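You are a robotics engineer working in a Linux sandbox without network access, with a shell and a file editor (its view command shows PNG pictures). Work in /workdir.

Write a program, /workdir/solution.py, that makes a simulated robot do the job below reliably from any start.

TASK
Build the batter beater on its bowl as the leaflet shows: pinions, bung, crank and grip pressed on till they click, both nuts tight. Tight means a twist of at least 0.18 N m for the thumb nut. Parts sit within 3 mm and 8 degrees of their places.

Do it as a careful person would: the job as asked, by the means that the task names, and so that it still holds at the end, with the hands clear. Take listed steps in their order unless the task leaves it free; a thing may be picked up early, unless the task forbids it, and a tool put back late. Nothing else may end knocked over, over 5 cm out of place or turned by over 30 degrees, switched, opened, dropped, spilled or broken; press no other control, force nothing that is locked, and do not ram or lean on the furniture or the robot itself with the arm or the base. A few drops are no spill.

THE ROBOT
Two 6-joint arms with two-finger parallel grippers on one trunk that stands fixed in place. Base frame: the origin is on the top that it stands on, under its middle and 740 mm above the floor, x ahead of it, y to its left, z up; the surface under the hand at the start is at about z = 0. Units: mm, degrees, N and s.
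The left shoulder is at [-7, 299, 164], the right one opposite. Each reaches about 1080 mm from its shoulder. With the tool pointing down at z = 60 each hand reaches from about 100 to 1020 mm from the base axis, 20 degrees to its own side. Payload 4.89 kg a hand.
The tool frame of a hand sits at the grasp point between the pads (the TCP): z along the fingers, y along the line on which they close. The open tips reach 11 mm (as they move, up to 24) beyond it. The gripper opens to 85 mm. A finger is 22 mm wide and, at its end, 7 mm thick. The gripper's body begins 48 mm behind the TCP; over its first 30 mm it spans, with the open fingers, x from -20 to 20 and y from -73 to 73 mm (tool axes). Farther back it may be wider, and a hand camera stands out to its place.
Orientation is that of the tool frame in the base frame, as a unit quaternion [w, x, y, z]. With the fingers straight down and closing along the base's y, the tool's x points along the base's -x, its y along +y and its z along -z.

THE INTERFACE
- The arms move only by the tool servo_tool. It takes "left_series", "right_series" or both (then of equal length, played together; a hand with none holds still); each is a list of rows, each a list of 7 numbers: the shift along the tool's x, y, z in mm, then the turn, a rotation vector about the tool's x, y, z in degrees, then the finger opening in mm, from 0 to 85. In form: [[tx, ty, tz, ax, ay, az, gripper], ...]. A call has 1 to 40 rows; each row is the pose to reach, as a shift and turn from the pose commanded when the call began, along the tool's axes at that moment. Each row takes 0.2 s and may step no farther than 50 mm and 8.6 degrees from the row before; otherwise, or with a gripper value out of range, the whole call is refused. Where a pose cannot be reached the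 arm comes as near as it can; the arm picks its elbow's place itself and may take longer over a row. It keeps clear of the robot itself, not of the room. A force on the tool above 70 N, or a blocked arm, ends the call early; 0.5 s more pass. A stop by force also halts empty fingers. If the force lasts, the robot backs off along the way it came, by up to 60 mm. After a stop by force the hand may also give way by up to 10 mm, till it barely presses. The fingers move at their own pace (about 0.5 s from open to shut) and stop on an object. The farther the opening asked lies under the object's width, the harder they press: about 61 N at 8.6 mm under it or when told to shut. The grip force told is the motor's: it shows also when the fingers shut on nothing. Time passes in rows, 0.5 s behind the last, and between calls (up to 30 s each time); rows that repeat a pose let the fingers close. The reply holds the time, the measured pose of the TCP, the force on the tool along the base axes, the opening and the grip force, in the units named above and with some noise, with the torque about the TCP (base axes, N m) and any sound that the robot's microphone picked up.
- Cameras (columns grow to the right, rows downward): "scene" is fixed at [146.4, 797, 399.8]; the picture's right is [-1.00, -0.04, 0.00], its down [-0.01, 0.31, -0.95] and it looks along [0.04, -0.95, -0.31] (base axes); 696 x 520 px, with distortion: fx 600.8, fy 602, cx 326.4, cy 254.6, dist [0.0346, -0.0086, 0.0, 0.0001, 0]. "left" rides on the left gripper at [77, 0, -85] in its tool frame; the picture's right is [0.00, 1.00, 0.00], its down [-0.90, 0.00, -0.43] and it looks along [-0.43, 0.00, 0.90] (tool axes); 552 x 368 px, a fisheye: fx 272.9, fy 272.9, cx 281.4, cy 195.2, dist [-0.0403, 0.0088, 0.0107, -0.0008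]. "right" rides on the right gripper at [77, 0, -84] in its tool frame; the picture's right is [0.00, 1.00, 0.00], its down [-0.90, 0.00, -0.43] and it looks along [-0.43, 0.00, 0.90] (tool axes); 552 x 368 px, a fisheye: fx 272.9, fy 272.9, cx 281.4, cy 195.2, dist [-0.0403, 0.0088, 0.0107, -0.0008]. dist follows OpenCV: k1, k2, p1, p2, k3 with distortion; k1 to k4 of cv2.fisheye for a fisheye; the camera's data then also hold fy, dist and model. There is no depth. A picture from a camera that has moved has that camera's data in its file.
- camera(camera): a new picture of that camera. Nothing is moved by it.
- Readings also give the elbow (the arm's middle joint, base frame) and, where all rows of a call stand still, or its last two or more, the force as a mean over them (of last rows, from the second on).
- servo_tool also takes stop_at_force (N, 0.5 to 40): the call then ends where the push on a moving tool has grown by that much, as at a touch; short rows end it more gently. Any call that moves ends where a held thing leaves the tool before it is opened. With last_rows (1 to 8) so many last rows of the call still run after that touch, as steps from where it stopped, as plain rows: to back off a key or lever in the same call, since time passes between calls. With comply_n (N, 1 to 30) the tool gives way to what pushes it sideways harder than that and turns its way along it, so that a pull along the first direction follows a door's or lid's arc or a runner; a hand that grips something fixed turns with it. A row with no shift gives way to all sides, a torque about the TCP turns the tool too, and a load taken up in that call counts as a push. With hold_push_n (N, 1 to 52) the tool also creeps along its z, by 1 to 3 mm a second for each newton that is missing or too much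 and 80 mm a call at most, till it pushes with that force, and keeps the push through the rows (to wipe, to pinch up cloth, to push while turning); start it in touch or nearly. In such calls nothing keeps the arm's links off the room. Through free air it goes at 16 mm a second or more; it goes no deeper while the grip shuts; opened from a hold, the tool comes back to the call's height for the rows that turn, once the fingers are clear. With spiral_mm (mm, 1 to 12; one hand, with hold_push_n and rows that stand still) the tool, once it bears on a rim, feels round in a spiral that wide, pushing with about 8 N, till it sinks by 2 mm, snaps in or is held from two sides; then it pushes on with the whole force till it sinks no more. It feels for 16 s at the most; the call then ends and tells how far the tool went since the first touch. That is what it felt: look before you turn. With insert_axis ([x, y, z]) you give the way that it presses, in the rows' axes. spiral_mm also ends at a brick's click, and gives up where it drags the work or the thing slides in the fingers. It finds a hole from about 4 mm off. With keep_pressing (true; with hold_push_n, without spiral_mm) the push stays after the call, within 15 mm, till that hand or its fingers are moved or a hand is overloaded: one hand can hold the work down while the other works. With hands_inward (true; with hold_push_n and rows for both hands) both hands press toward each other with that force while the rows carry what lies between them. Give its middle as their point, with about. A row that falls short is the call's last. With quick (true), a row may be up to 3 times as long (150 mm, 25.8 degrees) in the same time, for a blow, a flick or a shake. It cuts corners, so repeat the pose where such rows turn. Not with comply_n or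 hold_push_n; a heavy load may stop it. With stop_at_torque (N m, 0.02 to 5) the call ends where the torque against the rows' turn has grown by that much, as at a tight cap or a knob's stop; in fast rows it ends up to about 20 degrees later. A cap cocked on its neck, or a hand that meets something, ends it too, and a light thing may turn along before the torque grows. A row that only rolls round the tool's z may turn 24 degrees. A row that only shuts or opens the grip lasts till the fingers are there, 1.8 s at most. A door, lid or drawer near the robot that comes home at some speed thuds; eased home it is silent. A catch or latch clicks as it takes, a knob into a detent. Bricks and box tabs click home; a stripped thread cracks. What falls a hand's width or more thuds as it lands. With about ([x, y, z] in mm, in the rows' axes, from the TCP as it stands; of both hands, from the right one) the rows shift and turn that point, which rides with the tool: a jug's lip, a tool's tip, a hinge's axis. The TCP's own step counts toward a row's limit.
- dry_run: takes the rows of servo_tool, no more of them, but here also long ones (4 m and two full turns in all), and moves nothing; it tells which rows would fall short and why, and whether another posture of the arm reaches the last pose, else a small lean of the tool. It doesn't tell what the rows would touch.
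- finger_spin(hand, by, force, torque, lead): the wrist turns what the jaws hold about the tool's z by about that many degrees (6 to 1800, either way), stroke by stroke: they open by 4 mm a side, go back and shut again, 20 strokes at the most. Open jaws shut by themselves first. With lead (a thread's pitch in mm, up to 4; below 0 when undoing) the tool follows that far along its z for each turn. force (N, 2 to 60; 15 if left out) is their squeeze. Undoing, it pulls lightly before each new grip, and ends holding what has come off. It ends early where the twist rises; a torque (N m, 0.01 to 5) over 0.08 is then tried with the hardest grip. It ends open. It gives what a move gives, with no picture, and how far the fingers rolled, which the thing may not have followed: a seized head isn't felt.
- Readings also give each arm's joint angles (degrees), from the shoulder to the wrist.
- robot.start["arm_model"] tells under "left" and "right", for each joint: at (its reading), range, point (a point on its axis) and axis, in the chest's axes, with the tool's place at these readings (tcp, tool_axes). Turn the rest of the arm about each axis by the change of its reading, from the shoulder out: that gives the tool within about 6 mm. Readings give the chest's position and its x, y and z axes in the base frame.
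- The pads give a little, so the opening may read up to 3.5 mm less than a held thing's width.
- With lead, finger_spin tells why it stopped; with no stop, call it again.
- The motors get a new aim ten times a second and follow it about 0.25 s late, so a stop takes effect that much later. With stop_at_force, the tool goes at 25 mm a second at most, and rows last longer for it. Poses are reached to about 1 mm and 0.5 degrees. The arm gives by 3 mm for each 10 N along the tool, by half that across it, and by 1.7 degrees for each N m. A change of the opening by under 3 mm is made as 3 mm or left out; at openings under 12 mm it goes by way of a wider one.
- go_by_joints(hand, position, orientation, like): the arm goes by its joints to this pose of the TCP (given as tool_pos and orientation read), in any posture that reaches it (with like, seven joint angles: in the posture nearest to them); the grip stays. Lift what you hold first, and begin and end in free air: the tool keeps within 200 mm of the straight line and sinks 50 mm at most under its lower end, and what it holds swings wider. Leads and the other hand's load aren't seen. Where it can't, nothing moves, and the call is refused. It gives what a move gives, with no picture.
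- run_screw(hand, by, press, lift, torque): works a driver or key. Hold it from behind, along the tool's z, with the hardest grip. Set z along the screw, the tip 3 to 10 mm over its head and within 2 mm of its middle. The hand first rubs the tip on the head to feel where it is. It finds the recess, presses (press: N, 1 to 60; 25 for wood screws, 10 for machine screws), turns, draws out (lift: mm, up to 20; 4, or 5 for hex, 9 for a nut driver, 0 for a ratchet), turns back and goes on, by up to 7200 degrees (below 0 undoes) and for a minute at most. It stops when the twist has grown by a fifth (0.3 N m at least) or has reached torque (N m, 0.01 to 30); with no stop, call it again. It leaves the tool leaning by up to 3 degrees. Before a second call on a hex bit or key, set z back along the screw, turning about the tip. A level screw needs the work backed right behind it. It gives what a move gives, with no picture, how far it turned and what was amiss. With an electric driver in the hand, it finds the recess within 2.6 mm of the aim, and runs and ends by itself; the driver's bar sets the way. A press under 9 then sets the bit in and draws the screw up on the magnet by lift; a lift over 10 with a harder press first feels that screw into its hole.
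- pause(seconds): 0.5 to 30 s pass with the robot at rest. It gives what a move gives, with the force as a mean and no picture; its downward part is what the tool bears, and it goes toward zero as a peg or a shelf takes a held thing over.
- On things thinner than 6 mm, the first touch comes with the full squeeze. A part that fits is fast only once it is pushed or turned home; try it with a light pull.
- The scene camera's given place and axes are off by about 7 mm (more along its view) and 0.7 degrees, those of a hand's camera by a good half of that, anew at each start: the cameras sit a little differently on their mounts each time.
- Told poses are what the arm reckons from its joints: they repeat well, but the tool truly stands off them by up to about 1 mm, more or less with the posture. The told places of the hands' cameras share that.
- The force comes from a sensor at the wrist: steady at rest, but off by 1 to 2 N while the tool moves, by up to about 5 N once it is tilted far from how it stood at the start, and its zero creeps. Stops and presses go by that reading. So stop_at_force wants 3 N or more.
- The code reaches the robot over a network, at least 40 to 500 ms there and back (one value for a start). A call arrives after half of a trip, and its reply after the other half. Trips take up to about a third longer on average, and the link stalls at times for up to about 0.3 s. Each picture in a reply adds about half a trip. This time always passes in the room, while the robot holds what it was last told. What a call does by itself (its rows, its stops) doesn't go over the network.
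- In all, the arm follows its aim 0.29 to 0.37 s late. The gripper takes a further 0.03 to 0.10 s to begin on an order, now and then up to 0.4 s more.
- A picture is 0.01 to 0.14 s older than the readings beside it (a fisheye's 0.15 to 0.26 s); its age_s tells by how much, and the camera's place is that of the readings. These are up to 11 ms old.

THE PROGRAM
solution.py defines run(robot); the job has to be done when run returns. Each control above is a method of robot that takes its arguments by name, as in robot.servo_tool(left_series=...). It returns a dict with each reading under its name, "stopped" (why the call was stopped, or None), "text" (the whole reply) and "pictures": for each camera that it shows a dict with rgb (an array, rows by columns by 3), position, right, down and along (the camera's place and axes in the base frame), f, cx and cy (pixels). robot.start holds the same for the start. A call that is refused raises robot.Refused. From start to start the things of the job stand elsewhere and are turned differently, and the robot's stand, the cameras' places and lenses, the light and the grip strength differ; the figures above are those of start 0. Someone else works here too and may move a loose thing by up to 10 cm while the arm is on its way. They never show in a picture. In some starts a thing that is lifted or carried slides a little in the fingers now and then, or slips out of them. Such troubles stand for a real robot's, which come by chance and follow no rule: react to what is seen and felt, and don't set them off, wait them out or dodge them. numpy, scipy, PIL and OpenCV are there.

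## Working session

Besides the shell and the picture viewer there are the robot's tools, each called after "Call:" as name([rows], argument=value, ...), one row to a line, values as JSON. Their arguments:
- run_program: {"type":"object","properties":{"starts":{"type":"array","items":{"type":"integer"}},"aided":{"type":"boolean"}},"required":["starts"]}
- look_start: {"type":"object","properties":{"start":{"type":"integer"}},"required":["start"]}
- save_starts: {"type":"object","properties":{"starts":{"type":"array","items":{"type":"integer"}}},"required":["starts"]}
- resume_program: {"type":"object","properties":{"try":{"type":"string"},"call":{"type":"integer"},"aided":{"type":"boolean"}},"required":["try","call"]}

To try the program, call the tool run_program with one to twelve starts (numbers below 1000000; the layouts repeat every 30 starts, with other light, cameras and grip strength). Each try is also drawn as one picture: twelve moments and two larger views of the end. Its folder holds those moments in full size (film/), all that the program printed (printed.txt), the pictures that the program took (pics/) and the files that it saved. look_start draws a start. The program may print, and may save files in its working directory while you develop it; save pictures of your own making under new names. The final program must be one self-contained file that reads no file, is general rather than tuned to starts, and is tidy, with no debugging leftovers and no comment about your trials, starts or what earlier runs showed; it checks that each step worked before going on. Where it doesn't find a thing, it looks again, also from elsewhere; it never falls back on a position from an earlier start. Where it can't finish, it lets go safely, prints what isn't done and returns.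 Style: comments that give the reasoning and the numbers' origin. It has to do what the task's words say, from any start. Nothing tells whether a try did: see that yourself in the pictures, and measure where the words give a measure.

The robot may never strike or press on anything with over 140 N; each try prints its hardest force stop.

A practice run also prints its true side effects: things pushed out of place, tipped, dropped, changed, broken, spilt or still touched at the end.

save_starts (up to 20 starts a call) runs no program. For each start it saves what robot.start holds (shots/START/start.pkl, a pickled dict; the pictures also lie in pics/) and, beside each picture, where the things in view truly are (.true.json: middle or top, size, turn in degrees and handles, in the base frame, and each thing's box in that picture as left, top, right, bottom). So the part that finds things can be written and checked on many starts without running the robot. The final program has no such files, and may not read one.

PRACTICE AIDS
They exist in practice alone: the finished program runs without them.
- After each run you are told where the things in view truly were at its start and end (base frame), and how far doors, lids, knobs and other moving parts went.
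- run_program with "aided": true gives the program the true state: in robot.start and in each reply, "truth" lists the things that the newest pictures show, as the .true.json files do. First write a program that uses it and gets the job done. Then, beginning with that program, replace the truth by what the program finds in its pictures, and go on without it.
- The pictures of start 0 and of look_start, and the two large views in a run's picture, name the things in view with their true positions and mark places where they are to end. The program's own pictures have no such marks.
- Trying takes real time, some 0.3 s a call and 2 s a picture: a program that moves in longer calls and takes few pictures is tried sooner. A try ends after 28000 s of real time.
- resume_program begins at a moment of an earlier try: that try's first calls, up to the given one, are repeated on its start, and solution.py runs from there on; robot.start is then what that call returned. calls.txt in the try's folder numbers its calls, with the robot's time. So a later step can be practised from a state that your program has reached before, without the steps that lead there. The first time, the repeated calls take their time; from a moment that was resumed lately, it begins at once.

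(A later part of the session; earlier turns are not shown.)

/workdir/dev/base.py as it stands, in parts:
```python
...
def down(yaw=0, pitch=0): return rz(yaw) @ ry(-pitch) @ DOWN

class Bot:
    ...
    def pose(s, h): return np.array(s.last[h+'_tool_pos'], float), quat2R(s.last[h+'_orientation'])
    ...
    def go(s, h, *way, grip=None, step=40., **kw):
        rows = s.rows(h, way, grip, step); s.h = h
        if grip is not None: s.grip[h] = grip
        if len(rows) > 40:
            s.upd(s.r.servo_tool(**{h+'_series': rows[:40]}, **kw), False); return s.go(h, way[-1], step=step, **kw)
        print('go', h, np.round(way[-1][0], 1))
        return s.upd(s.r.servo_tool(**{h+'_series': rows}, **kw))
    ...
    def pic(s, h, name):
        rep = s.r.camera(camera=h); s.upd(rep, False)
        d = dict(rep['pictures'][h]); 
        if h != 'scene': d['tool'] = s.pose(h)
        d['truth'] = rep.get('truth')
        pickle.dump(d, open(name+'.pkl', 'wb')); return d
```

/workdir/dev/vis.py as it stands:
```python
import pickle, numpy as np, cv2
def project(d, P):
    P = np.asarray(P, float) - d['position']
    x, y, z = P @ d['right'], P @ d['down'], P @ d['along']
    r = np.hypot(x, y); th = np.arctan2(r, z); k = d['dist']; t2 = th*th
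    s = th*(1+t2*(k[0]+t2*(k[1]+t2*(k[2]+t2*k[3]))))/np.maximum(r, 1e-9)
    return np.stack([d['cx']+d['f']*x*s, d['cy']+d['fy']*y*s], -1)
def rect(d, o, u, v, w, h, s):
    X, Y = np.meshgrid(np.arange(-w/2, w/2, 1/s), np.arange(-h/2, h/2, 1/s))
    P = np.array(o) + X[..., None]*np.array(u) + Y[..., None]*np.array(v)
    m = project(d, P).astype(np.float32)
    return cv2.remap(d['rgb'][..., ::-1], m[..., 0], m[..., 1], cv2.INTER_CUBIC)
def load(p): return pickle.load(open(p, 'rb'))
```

```bash
cd /workdir; cat >> dev/vis.py <<'EOF'
def mont(ims, n, out='m.png'):
    h = max(i.shape[0] for i in ims); w = max(i.shape[1] for i in ims)
    ims = [cv2.copyMakeBorder(i, 0, h-i.shape[0], 0, w-i.shape[1], cv2.BORDER_CONSTANT) for i in ims]
    while len(ims) % n: ims.append(np.zeros_like(ims[0]))
    cv2.imwrite(out, np.vstack([np.hstack(ims[i:i+n]) for i in range(0, len(ims), n)]))
def big(d, s=1.2, label=None):
    im = cv2.resize(d['rgb'][..., ::-1], None, fx=s, fy=s, interpolation=cv2.INTER_CUBIC)
    if label: cv2.putText(im, label, (5, 18), 0, 0.6, (0, 255, 255), 2)
    return im
def crop(d, P, half=50, size=480, label=None, gamma=1.0):
    """perspective view aimed at P, half = mm at that distance, world z up"""
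    P = np.array(P, float); a = P - d['position']; a /= np.linalg.norm(a)
    u = np.cross(a, [0, 0, 1.]); 
    u = u/np.linalg.norm(u) if np.linalg.norm(u) > 0.15 else -d['right']
    v = np.cross(a, u)
    im = rect(d, P, u, v, 2*half, 2*half, size/(2*half))
    if gamma != 1: im = (255*(im/255.)**gamma).astype(np.uint8)
    if label: cv2.putText(im, label, (5, 18), 0, 0.6, (0, 255, 255), 2)
    return im
EOF
python3 -c "
import sys; sys.path.insert(0,'dev')
from vis import *
mont([big(load(f'runs/005_start11/v{k:02d}.pkl'),1.18,str(k)) for k in [16,17,18]+list(range(19,31))],3)
"
```

```text
(no output)
```

View /workdir/m.png

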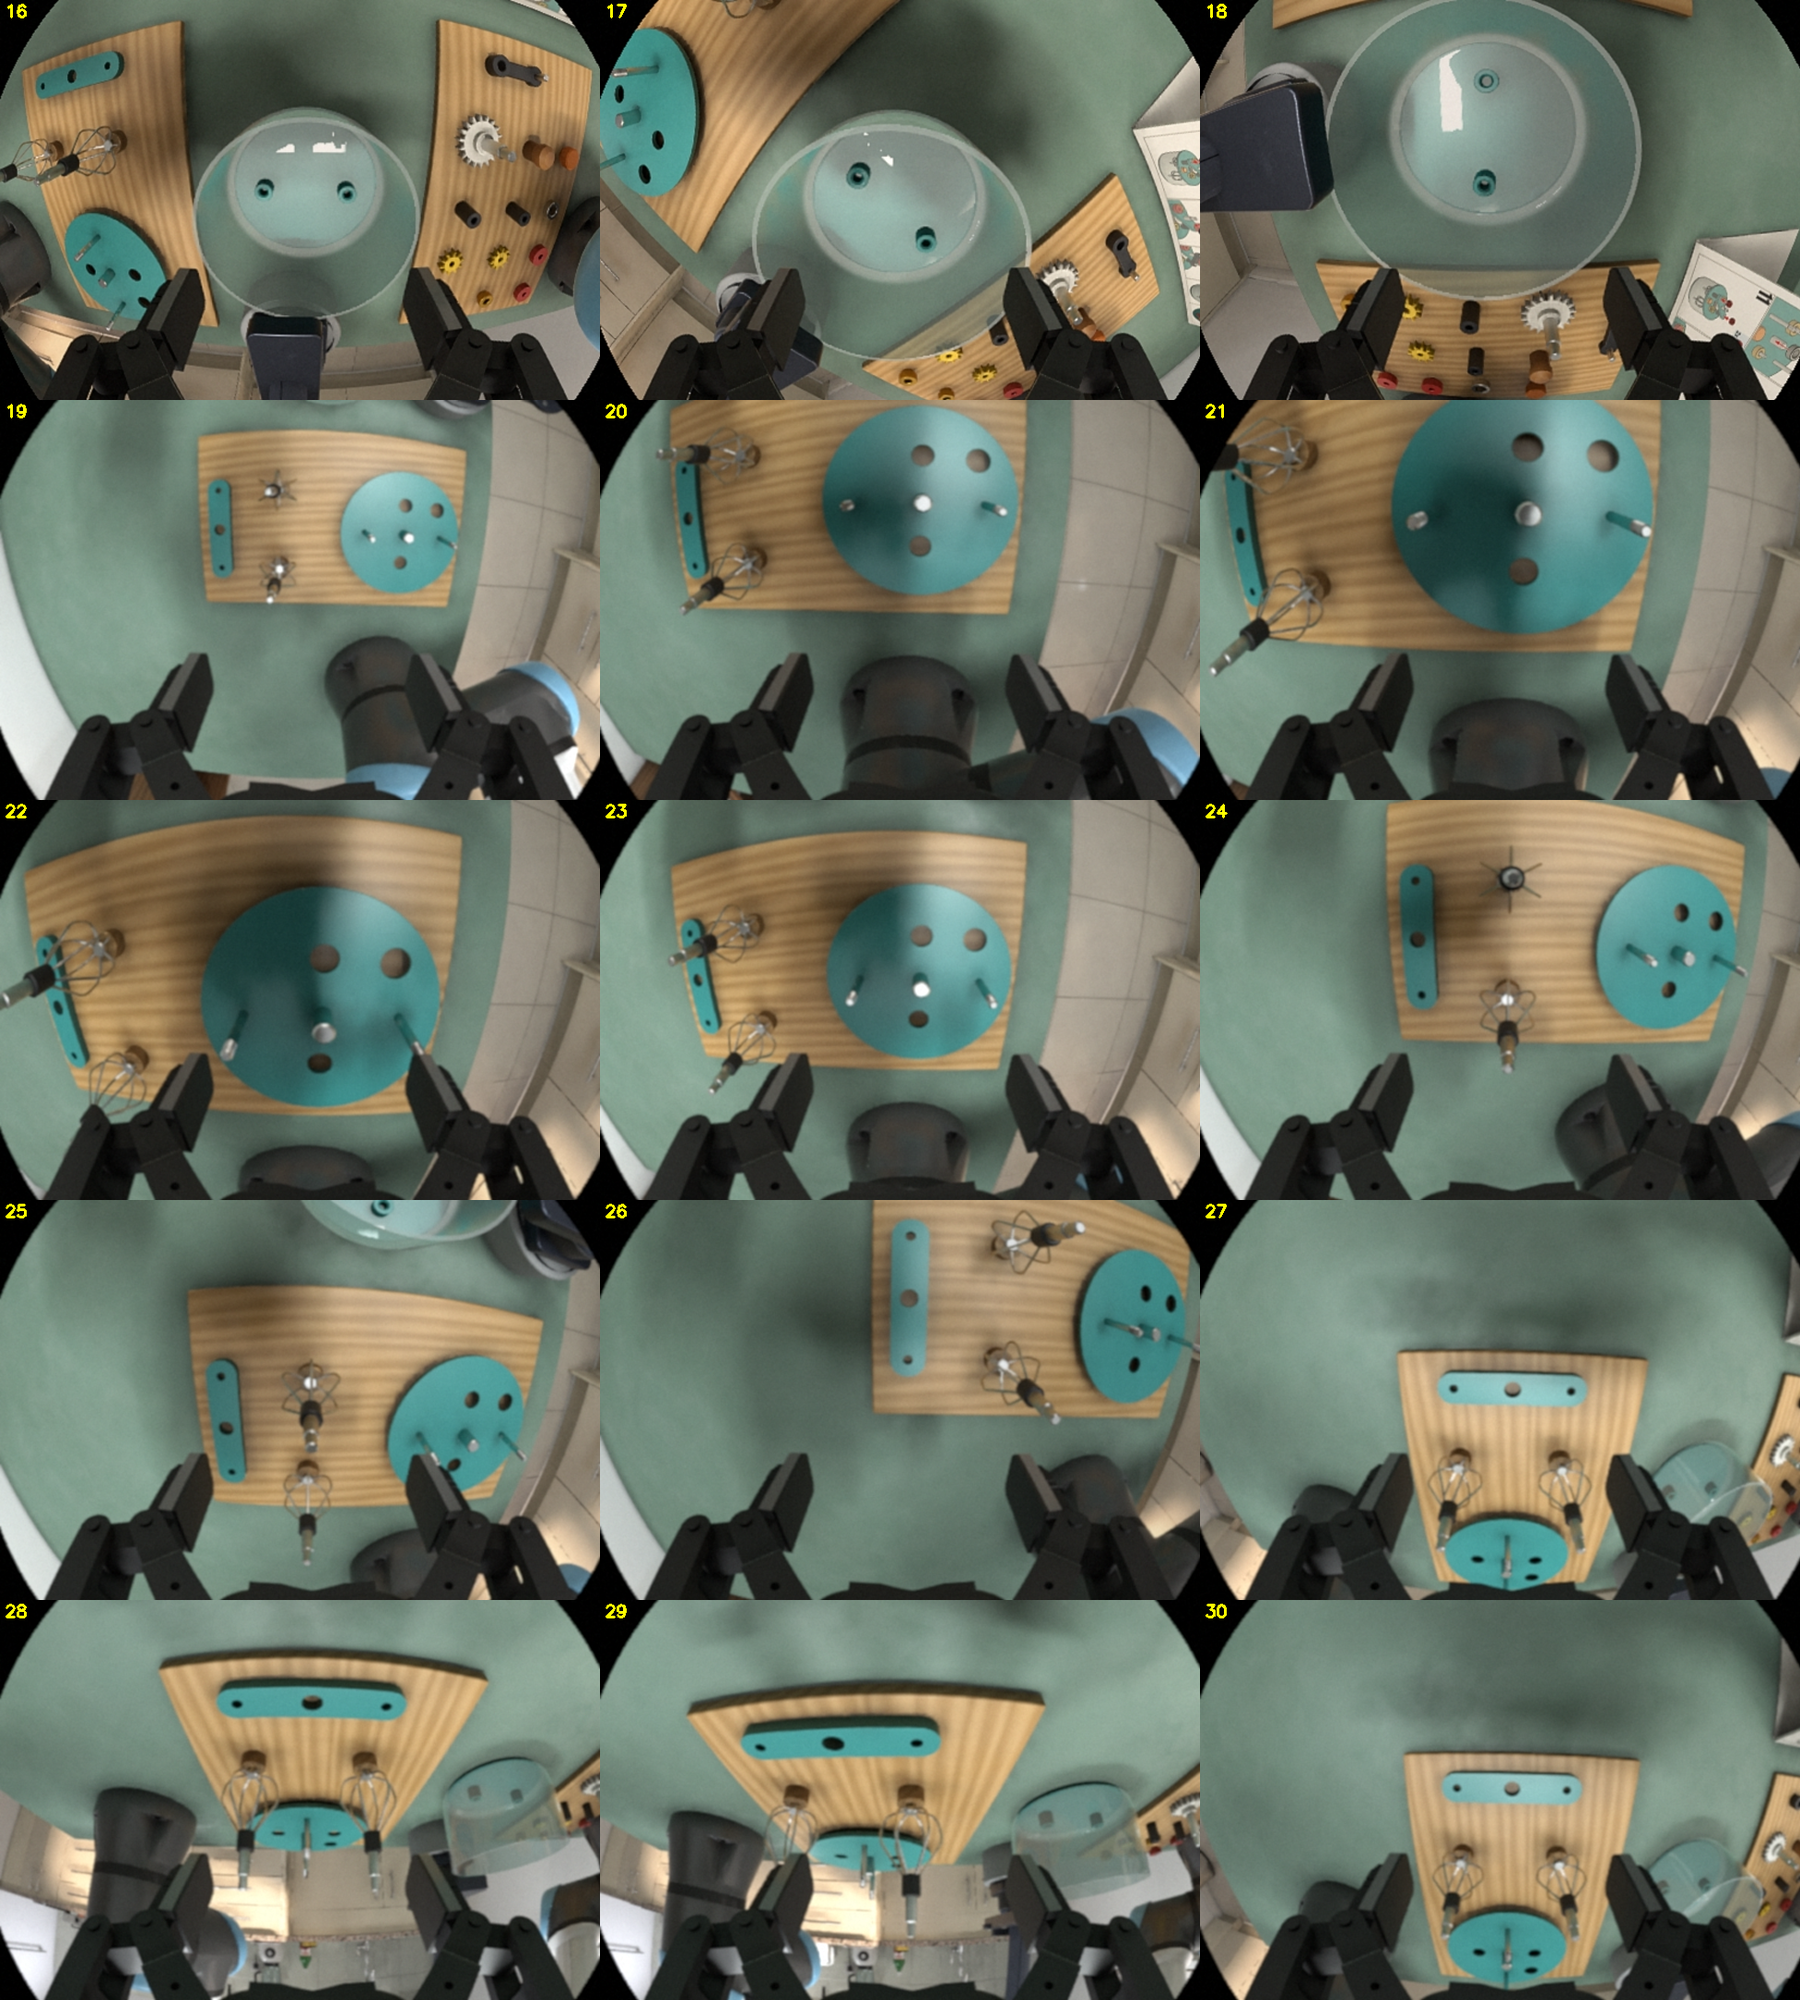

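```bash
cd /workdir; cat > dev/e2.py <<'EOF'
CAM = np.array([77, 0, -85.])
def run(robot):
    b = Bot(robot)
    for h in ('left', 'right'):
        p, R = b.pose(h); b.go(h, ([p[0], p[1], max(360, p[2])], None))
    b.go('left', ([330, 150, 380], down(-45)))
    b.go('right', ([330, -400, 380], down(20)), ([260, -180, 400], down(60)), ([170, -110, 480], down(90)))
    b.go('right', ([100, -120, 620], down(90)), ([0, -180, 680], down(90)))
    b.pic('scene', 's0')
    L = 'left'
    b.go(L, ([260, -60, 300], down(-70)), ([150, -150, 260], down(-90)))
    k = 0
    def shot(h, p, yaw, pitch=0):
        nonlocal k
        b.go(h, (p, down(yaw, pitch))); b.pic(h, f'v{k:02d}'); k += 1
    shot(L, [150, -200, 220], -90)
    shot(L, [130, -260, 120], -90)
    for x, y, z in [(30, -250, 50), (30, -300, 50), (90, -300, 60), (90, -250, 60), (150, -250, 85), (185, -300, 70), (258, -270, 60), (258, -230, 60), (188, -235, 85)]:
        shot(L, [x, y, z], -90)
    shot(L, [188, -200, 120], -90)
    shot(L, [200, -200, 90], -180)
    shot(L, [130, -170, 90], -180)
    shot(L, [130, -270, 90], -180)
    shot(L, [130, -200, 160], -180)
    shot(L, [150, -100, 160], -90)
    shot(L, [188, -120, 110], -90, 45)
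    shot(L, [188, -135, 70], -90, 45)
    shot(L, [258, -150, 50], -90, 45)
    shot(L, [258, -100, 150], -90)
    shot(L, [140, -90, 150], -90)
    shot(L, [100, -90, 150], -90)
    b.pic('scene', 's1')
EOF
cat dev/base.py dev/e2.py > solution.py
```

```text
(no output)
```

Call:
run_program(starts=[11], aided=true)

```text
start 11: the program ran to its end; ended at 53 s after 54 calls; force stops 0; side effects: none; picture: runs/006_start11/film.png
truly, at the start (base frame, mm): whisking bowl middle [139.0, -16.0, 44.0], turned -92.0 degrees; wire whisk head middle [193.0, 244.0, 64.0], turned -91.0 degrees; wire whisk head middle [191.0, 154.0, 64.0], turned -91.0 degrees; gear deck middle [52.0, 201.0, 39.0], turned -91.0 degrees; beater bush middle [5.0, -164.0, 17.0], turned -90.0 degrees; bridge post middle [121.0, -164.0, 24.0], turned -90.0 degrees; beater bush middle [5.0, -230.0, 17.0], turned -90.0 degrees; bridge post middle [121.0, -230.0, 24.0], turned -90.0 degrees; gear washer middle [121.0, -296.0, 15.0], turned -90.0 degrees; drive gear middle [188.0, -168.0, 38.0], turned -90.0 degrees; gear bridge middle [262.0, 198.0, 15.0], turned -1.0 degrees; small pinion middle [63.0, -164.0, 15.0], turned -90.0 degrees; thumb nut middle [5.0, -296.0, 17.0], turned -90.0 degrees; small pinion middle [63.0, -230.0, 15.0], turned -90.0 degrees; thumb nut middle [63.0, -296.0, 17.0], turned -90.0 degrees; beater crank middle [258.0, -204.0, 22.0], turned -90.0 degrees
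truly, at the end (base frame, mm): whisking bowl middle [211.0, -7.0, 44.0], turned -92.0 degrees; wire whisk head middle [193.0, 244.0, 64.0], turned -91.0 degrees; wire whisk head middle [191.0, 154.0, 64.0], turned -91.0 degrees; gear deck middle [52.0, 201.0, 39.0], turned -91.0 degrees; beater bush middle [5.0, -164.0, 17.0], turned -90.0 degrees; bridge post middle [121.0, -164.0, 24.0], turned -90.0 degrees; beater bush middle [5.0, -230.0, 17.0], turned -90.0 degrees; bridge post middle [121.0, -230.0, 24.0], turned -90.0 degrees; gear washer middle [121.0, -296.0, 15.0], turned -90.0 degrees; drive gear middle [188.0, -168.0, 38.0], turned -90.0 degrees; gear bridge middle [262.0, 198.0, 15.0], turned -1.0 degrees; small pinion middle [63.0, -164.0, 15.0], turned -90.0 degrees; thumb nut middle [5.0, -296.0, 17.0], turned -90.0 degrees; small pinion middle [63.0, -230.0, 15.0], turned -90.0 degrees; thumb nut middle [63.0, -296.0, 17.0], turned -90.0 degrees; beater crank middle [258.0, -204.0, 22.0], turned -90.0 degrees
ol_pos': [129.7, -199.1, 159.6], 'orientation': [0.003, 1.0, -0.001, -0.001], 'force': [-0.6, -0.6, -0.2], 'moment': [0.11, -0.08, -0.01], 'finger_gap': 85.1, 'gripper_force': 0.1, 'joint angles': [71.1, 20.6, 0.0, 93.5, 114.4, 89.8, -109.0], 'head pan, tilt': [1.2, 69.7]}
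go left [ 150 -100  160]
    {'time_s': 42.1, 'tool_pos': [150.6, -100.5, 160.1], 'orientation': [0.002, 0.706, 0.708, -0.001], 'force': [-1.6, -0.7, 0.4], 'moment': [0.12, -0.24, 0.01], 'finger_gap': 85.1, 'gripper_force': 0.0, 'joint angles': [65.5, 8.6, 0.0, 109.2, 117.9, 90.1, -24.3], 'head pan, tilt': [1.2, 69.7]}
go left [ 188 -120  110]
    {'time_s': 44.3, 'tool_pos': [187.4, -119.9, 110.3], 'orientation': [0.27, 0.654, 0.655, -0.267], 'force': [0.8, 0.2, 0.9], 'moment': [0.07, 0.1, -0.1], 'finger_gap': 85.1, 'gripper_force': 0.1, 'joint angles': [51.1, 15.6, 0.0, 138.1, 191.4, 64.1, -29.8], 'head pan, tilt': [1.2, 69.7]}
go left [ 188 -135   70]
    {'time_s': 45.8, 'tool_pos': [188.2, -134.8, 69.9], 'orientation': [0.272, 0.655, 0.651, -0.271], 'force': [-0.6, 0.7, 1.3], 'moment': [0.06, -0.04, 0.05], 'finger_gap': 85.1, 'gripper_force': 0.1, 'joint angles': [52.1, 24.6, 0.0, 136.6, 199.6, 64.1, -29.2], 'head pan, tilt': [1.2, 69.7]}
go left [ 258 -150   50]
    {'time_s': 47.2, 'tool_pos': [258.0, -150.2, 49.6], 'orientation': [0.268, 0.652, 0.655, -0.272], 'force': [-1.8, 0.2, 1.3], 'moment': [0.11, -0.13, 0.16], 'finger_gap': 85.1, 'gripper_force': 0.1, 'joint angles': [46.0, 30.0, 0.0, 130.4, 196.0, 60.5, -34.1], 'head pan, tilt': [1.2, 69.7]}
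go left [ 258 -100  150]
    {'time_s': 49.4, 'tool_pos': [257.6, -99.1, 150.0], 'orientation': [0.0, 0.707, 0.707, 0.0], 'force': [-1.6, 0.0, 0.7], 'moment': [0.01, -0.23, -0.01], 'finger_gap': 85.1, 'gripper_force': 0.1, 'joint angles': [55.2, 12.8, 0.0, 105.6, 118.4, 90.0, -34.8], 'head pan, tilt': [1.2, 69.7]}
go left [140 -90 150]
    {'time_s': 51.0, 'tool_pos': [139.8, -89.9, 150.0], 'orientation': [0.001, 0.707, 0.707, 0.002], 'force': [-0.7, -0.1, -0.2], 'moment': [0.04, -0.08, 0.01], 'finger_gap': 85.1, 'gripper_force': 0.1, 'joint angles': [66.2, 7.8, 0.0, 111.7, 119.5, 90.3, -23.8], 'head pan, tilt': [1.2, 69.7]}
go left [100 -90 150]
    {'time_s': 52.2, 'tool_pos': [100.3, -90.2, 149.9], 'orientation': [0.001, 0.707, 0.707, 0.002], 'force': [-1.7, -0.7, 0.3], 'moment': [0.12, -0.22, 0.0], 'finger_gap': 85.1, 'gripper_force': 0.0, 'joint angles': [70.4, 7.2, 0.0, 112.4, 119.6, 90.2, -19.6], 'head pan, tilt': [1.2, 69.7]}
```

```bash
cd /workdir; R=$(ls -d runs/* | tail -1); echo $R; grep -c . $R/printed.txt; grep -B1 -E "stopped|reach|leant" $R/printed.txt | cut -c1-600; python3 -c "
import sys; sys.path.insert(0,'dev')
from vis import *
mont([big(load(f'$R/v{k:02d}.pkl'),1.18,str(k)) for k in range(12)],3)
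mont([big(load(f'$R/v{k:02d}.pkl'),1.18,str(k)) for k in range(12,23)],3,'m2.png')
"
```

```text
runs/006_start11
58
go left [  30 -300   50]
    {'time_s': 19.4, 'tool_pos': [30.2, -279.3, 50.3], 'orientation': [-0.001, 0.705, 0.709, -0.001], 'force': [-1.7, -0.2, 0.9], 'moment': [0.04, -0.22, 0.0], 'finger_gap': 85.1, 'gripper_force': 0.0, 'joint angles': [81.4, 37.1, 0.0, 85.5, 122.5, 89.9, -8.3], 'left hand out of reach, approached as far as the arm can': 'row 2 (row 2: the arm would meet the other arm; short by 22.0 mm and 0.0 degrees)', 'head pan, tilt': [1.2, 69.7]}
go left [  90 -300   60]
    {'time_s': 20.6, 'tool_pos': [33.6, -280.2, 50.4], 'orientation': [0.0, 0.705, 0.709, -0.001], 'force': [-1.6, 0.0, 0.2], 'moment': [0.0, -0.2, 0.01], 'finger_gap': 85.1, 'gripper_force': 0.2, 'joint angles': [81.1, 37.1, 0.0, 85.3, 122.5, 89.9, -8.6], 'left hand out of reach, approached as far as the arm can': 'row 1 (row 1: the arm would meet the other arm; short by 28.0 mm and 0.0 degrees)', 'head pan, tilt': [1.2, 69.7]}
```

View /workdir/m.png

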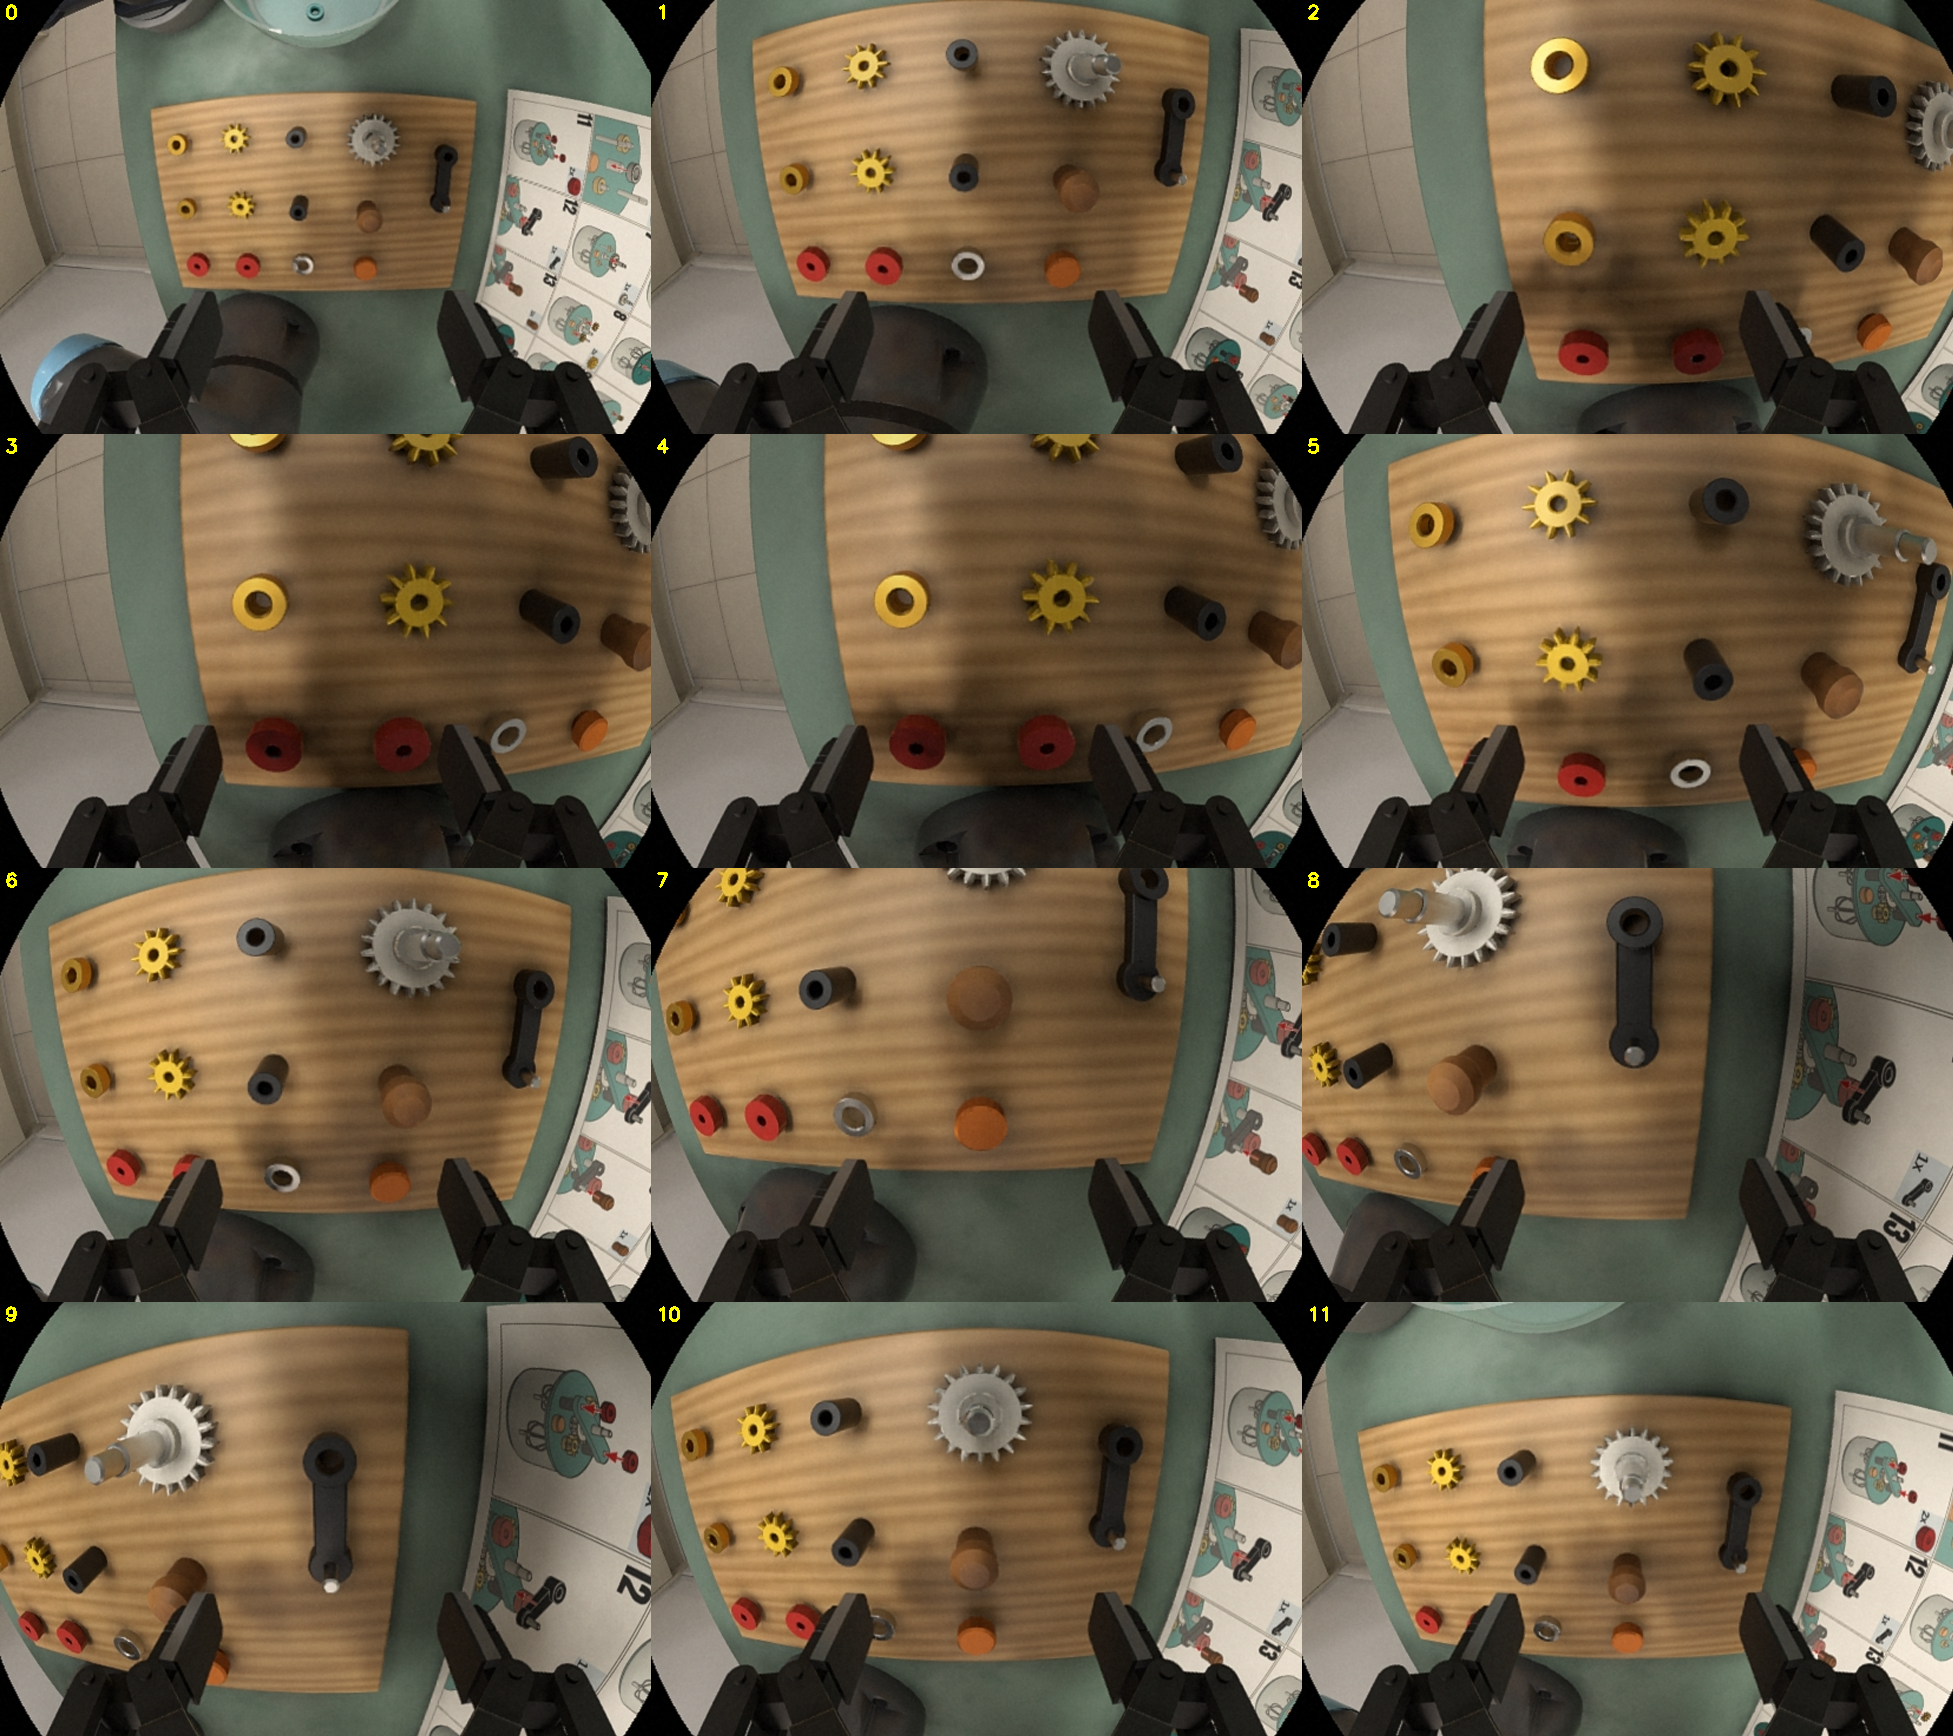

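View /workdir/m2.png

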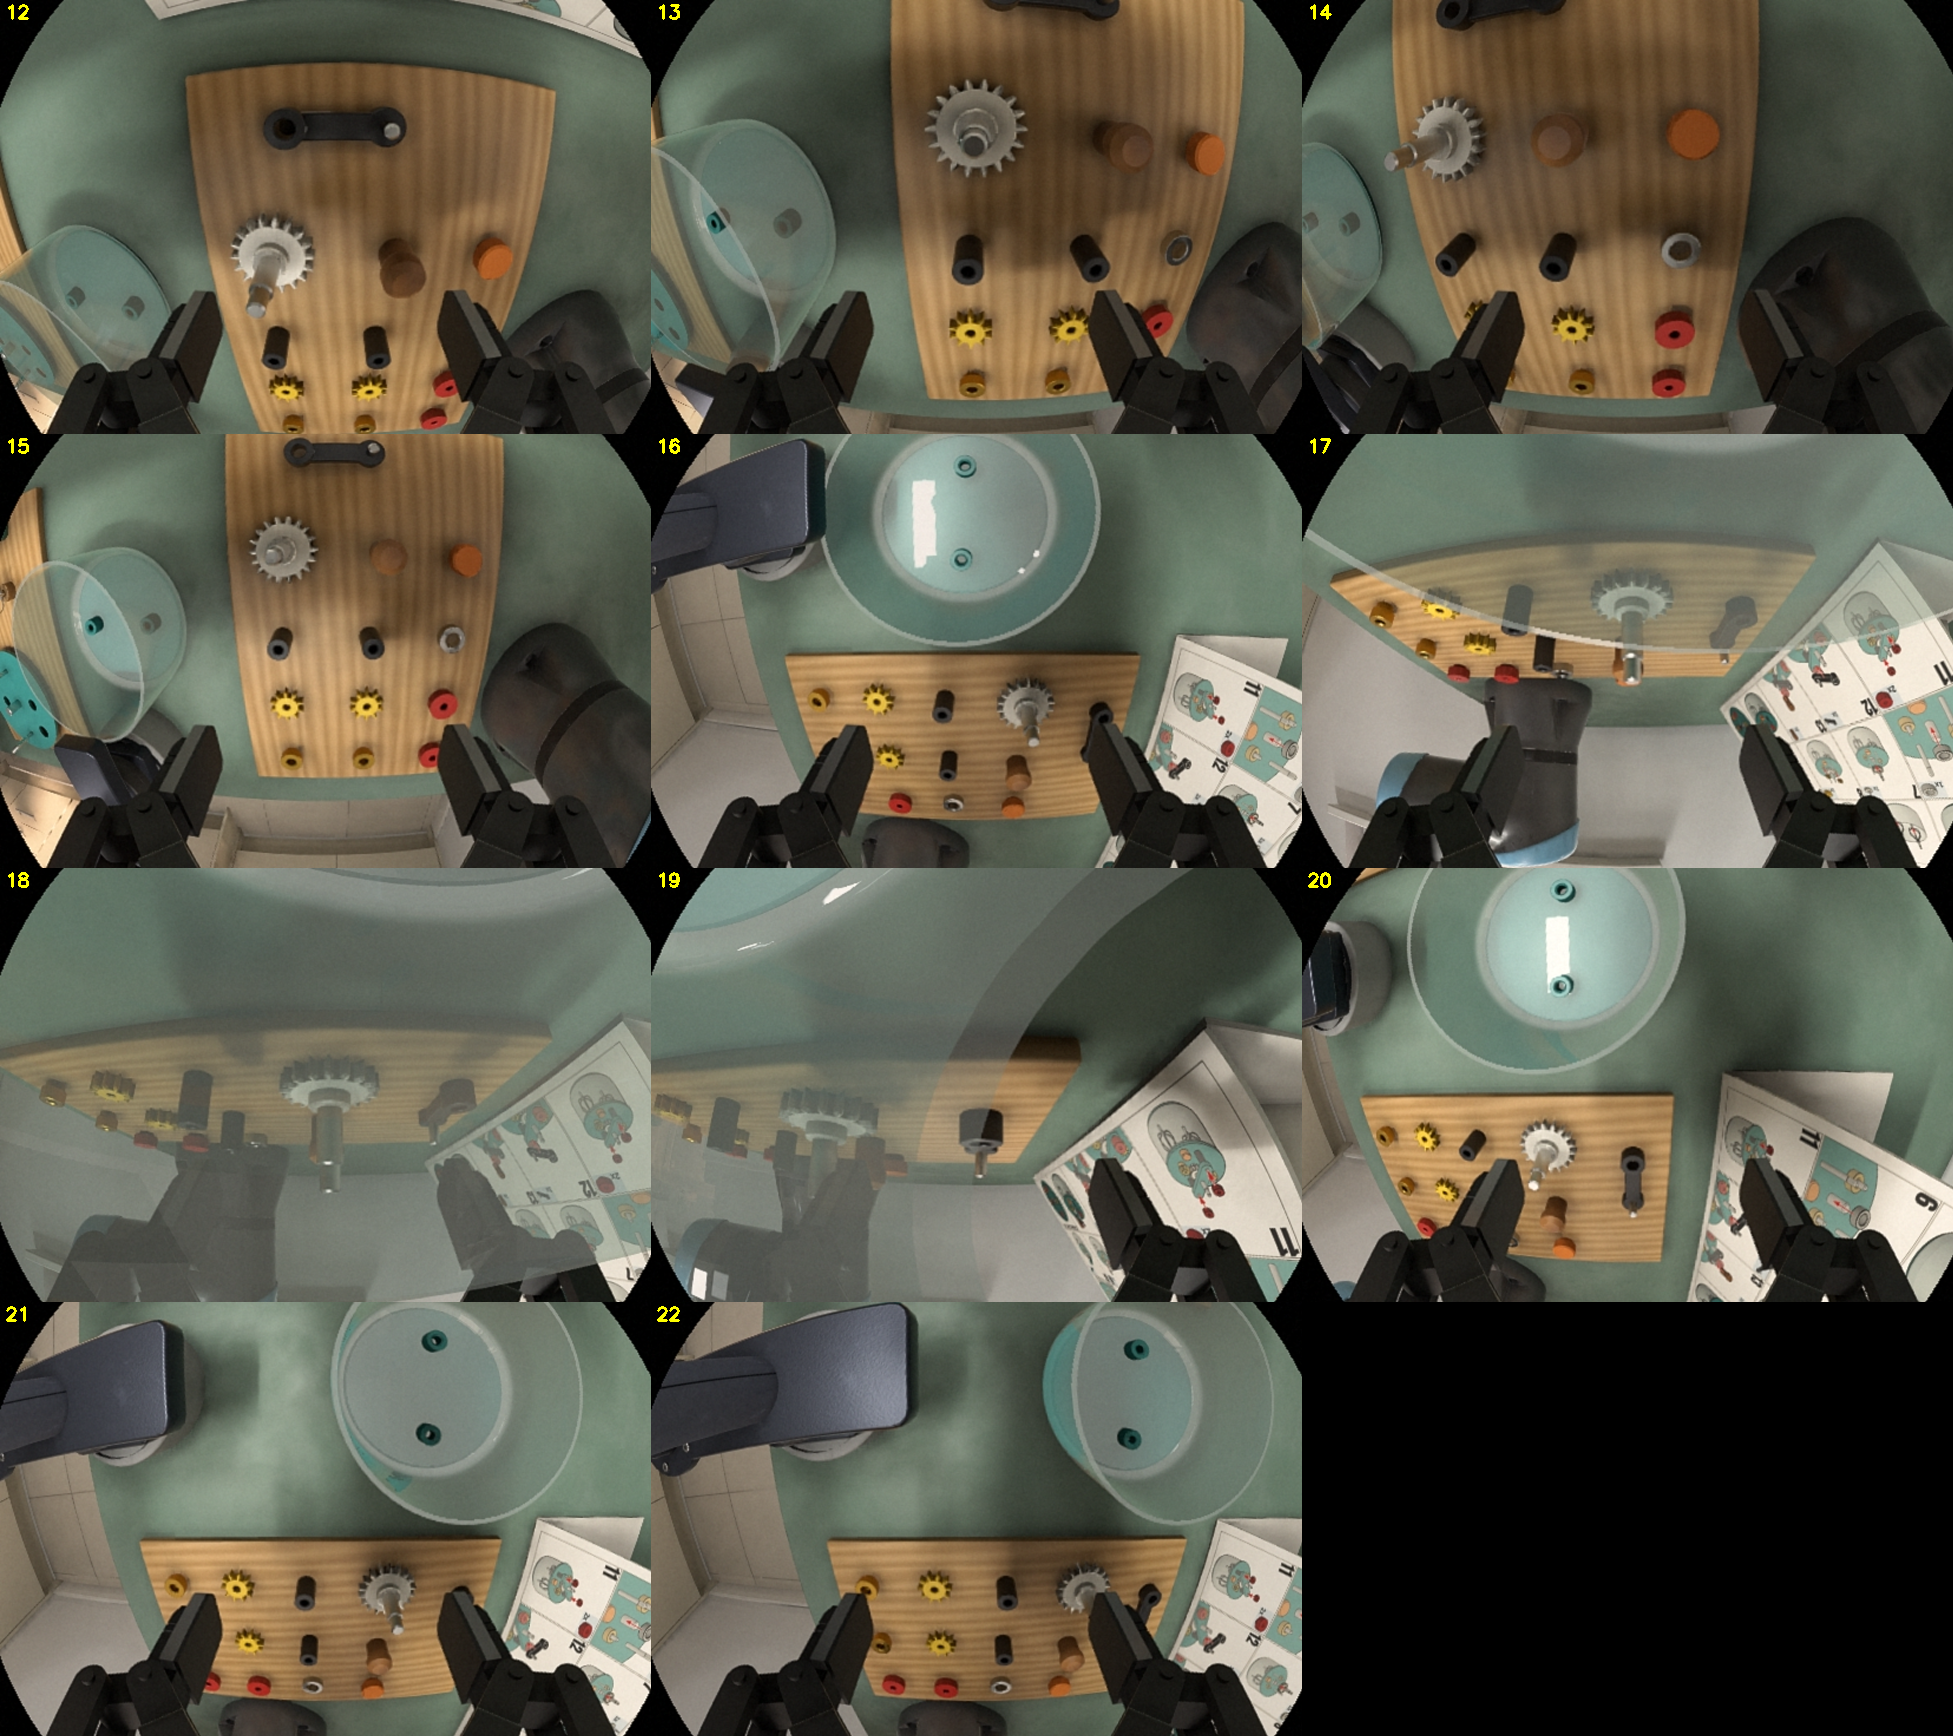

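```bash
cd /workdir; python3 -c "
import sys; sys.path.insert(0,'dev')
from vis import *
L=lambda k: load(f'runs/006_start11/v{k:02d}.pkl')
R=lambda k: load(f'runs/005_start11/v{k:02d}.pkl')
g=.7
ims=[crop(L(3),[5,-230,20],22,gamma=g,label='bush'),crop(L(5),[5,-164,17],22,gamma=g),crop(L(2),[63,-164,20],22,gamma=g),crop(L(5),[63,-164,20],22,gamma=g),
crop(L(3),[5,-296,17],22,gamma=g),crop(L(14),[121,-296,17],22,gamma=g),crop(L(7),[121,-296,17],22,gamma=g),crop(L(3),[185,-298,17],22,gamma=g),
crop(L(8),[258,-180,22],22,gamma=.5),crop(L(9),[258,-204,22],45,gamma=.5),crop(L(8),[188,-168,40],40,gamma=g),crop(L(18),[188,-168,40],40,gamma=1),
crop(L(19),[258,-204,22],30,gamma=g),crop(L(2),[185,-238,27],30,gamma=g),crop(L(18),[30,-164,20],50,gamma=g),crop(L(13),[188,-168,40],30,gamma=g)]
mont(ims,4)
"
```

```text
(no output)
```

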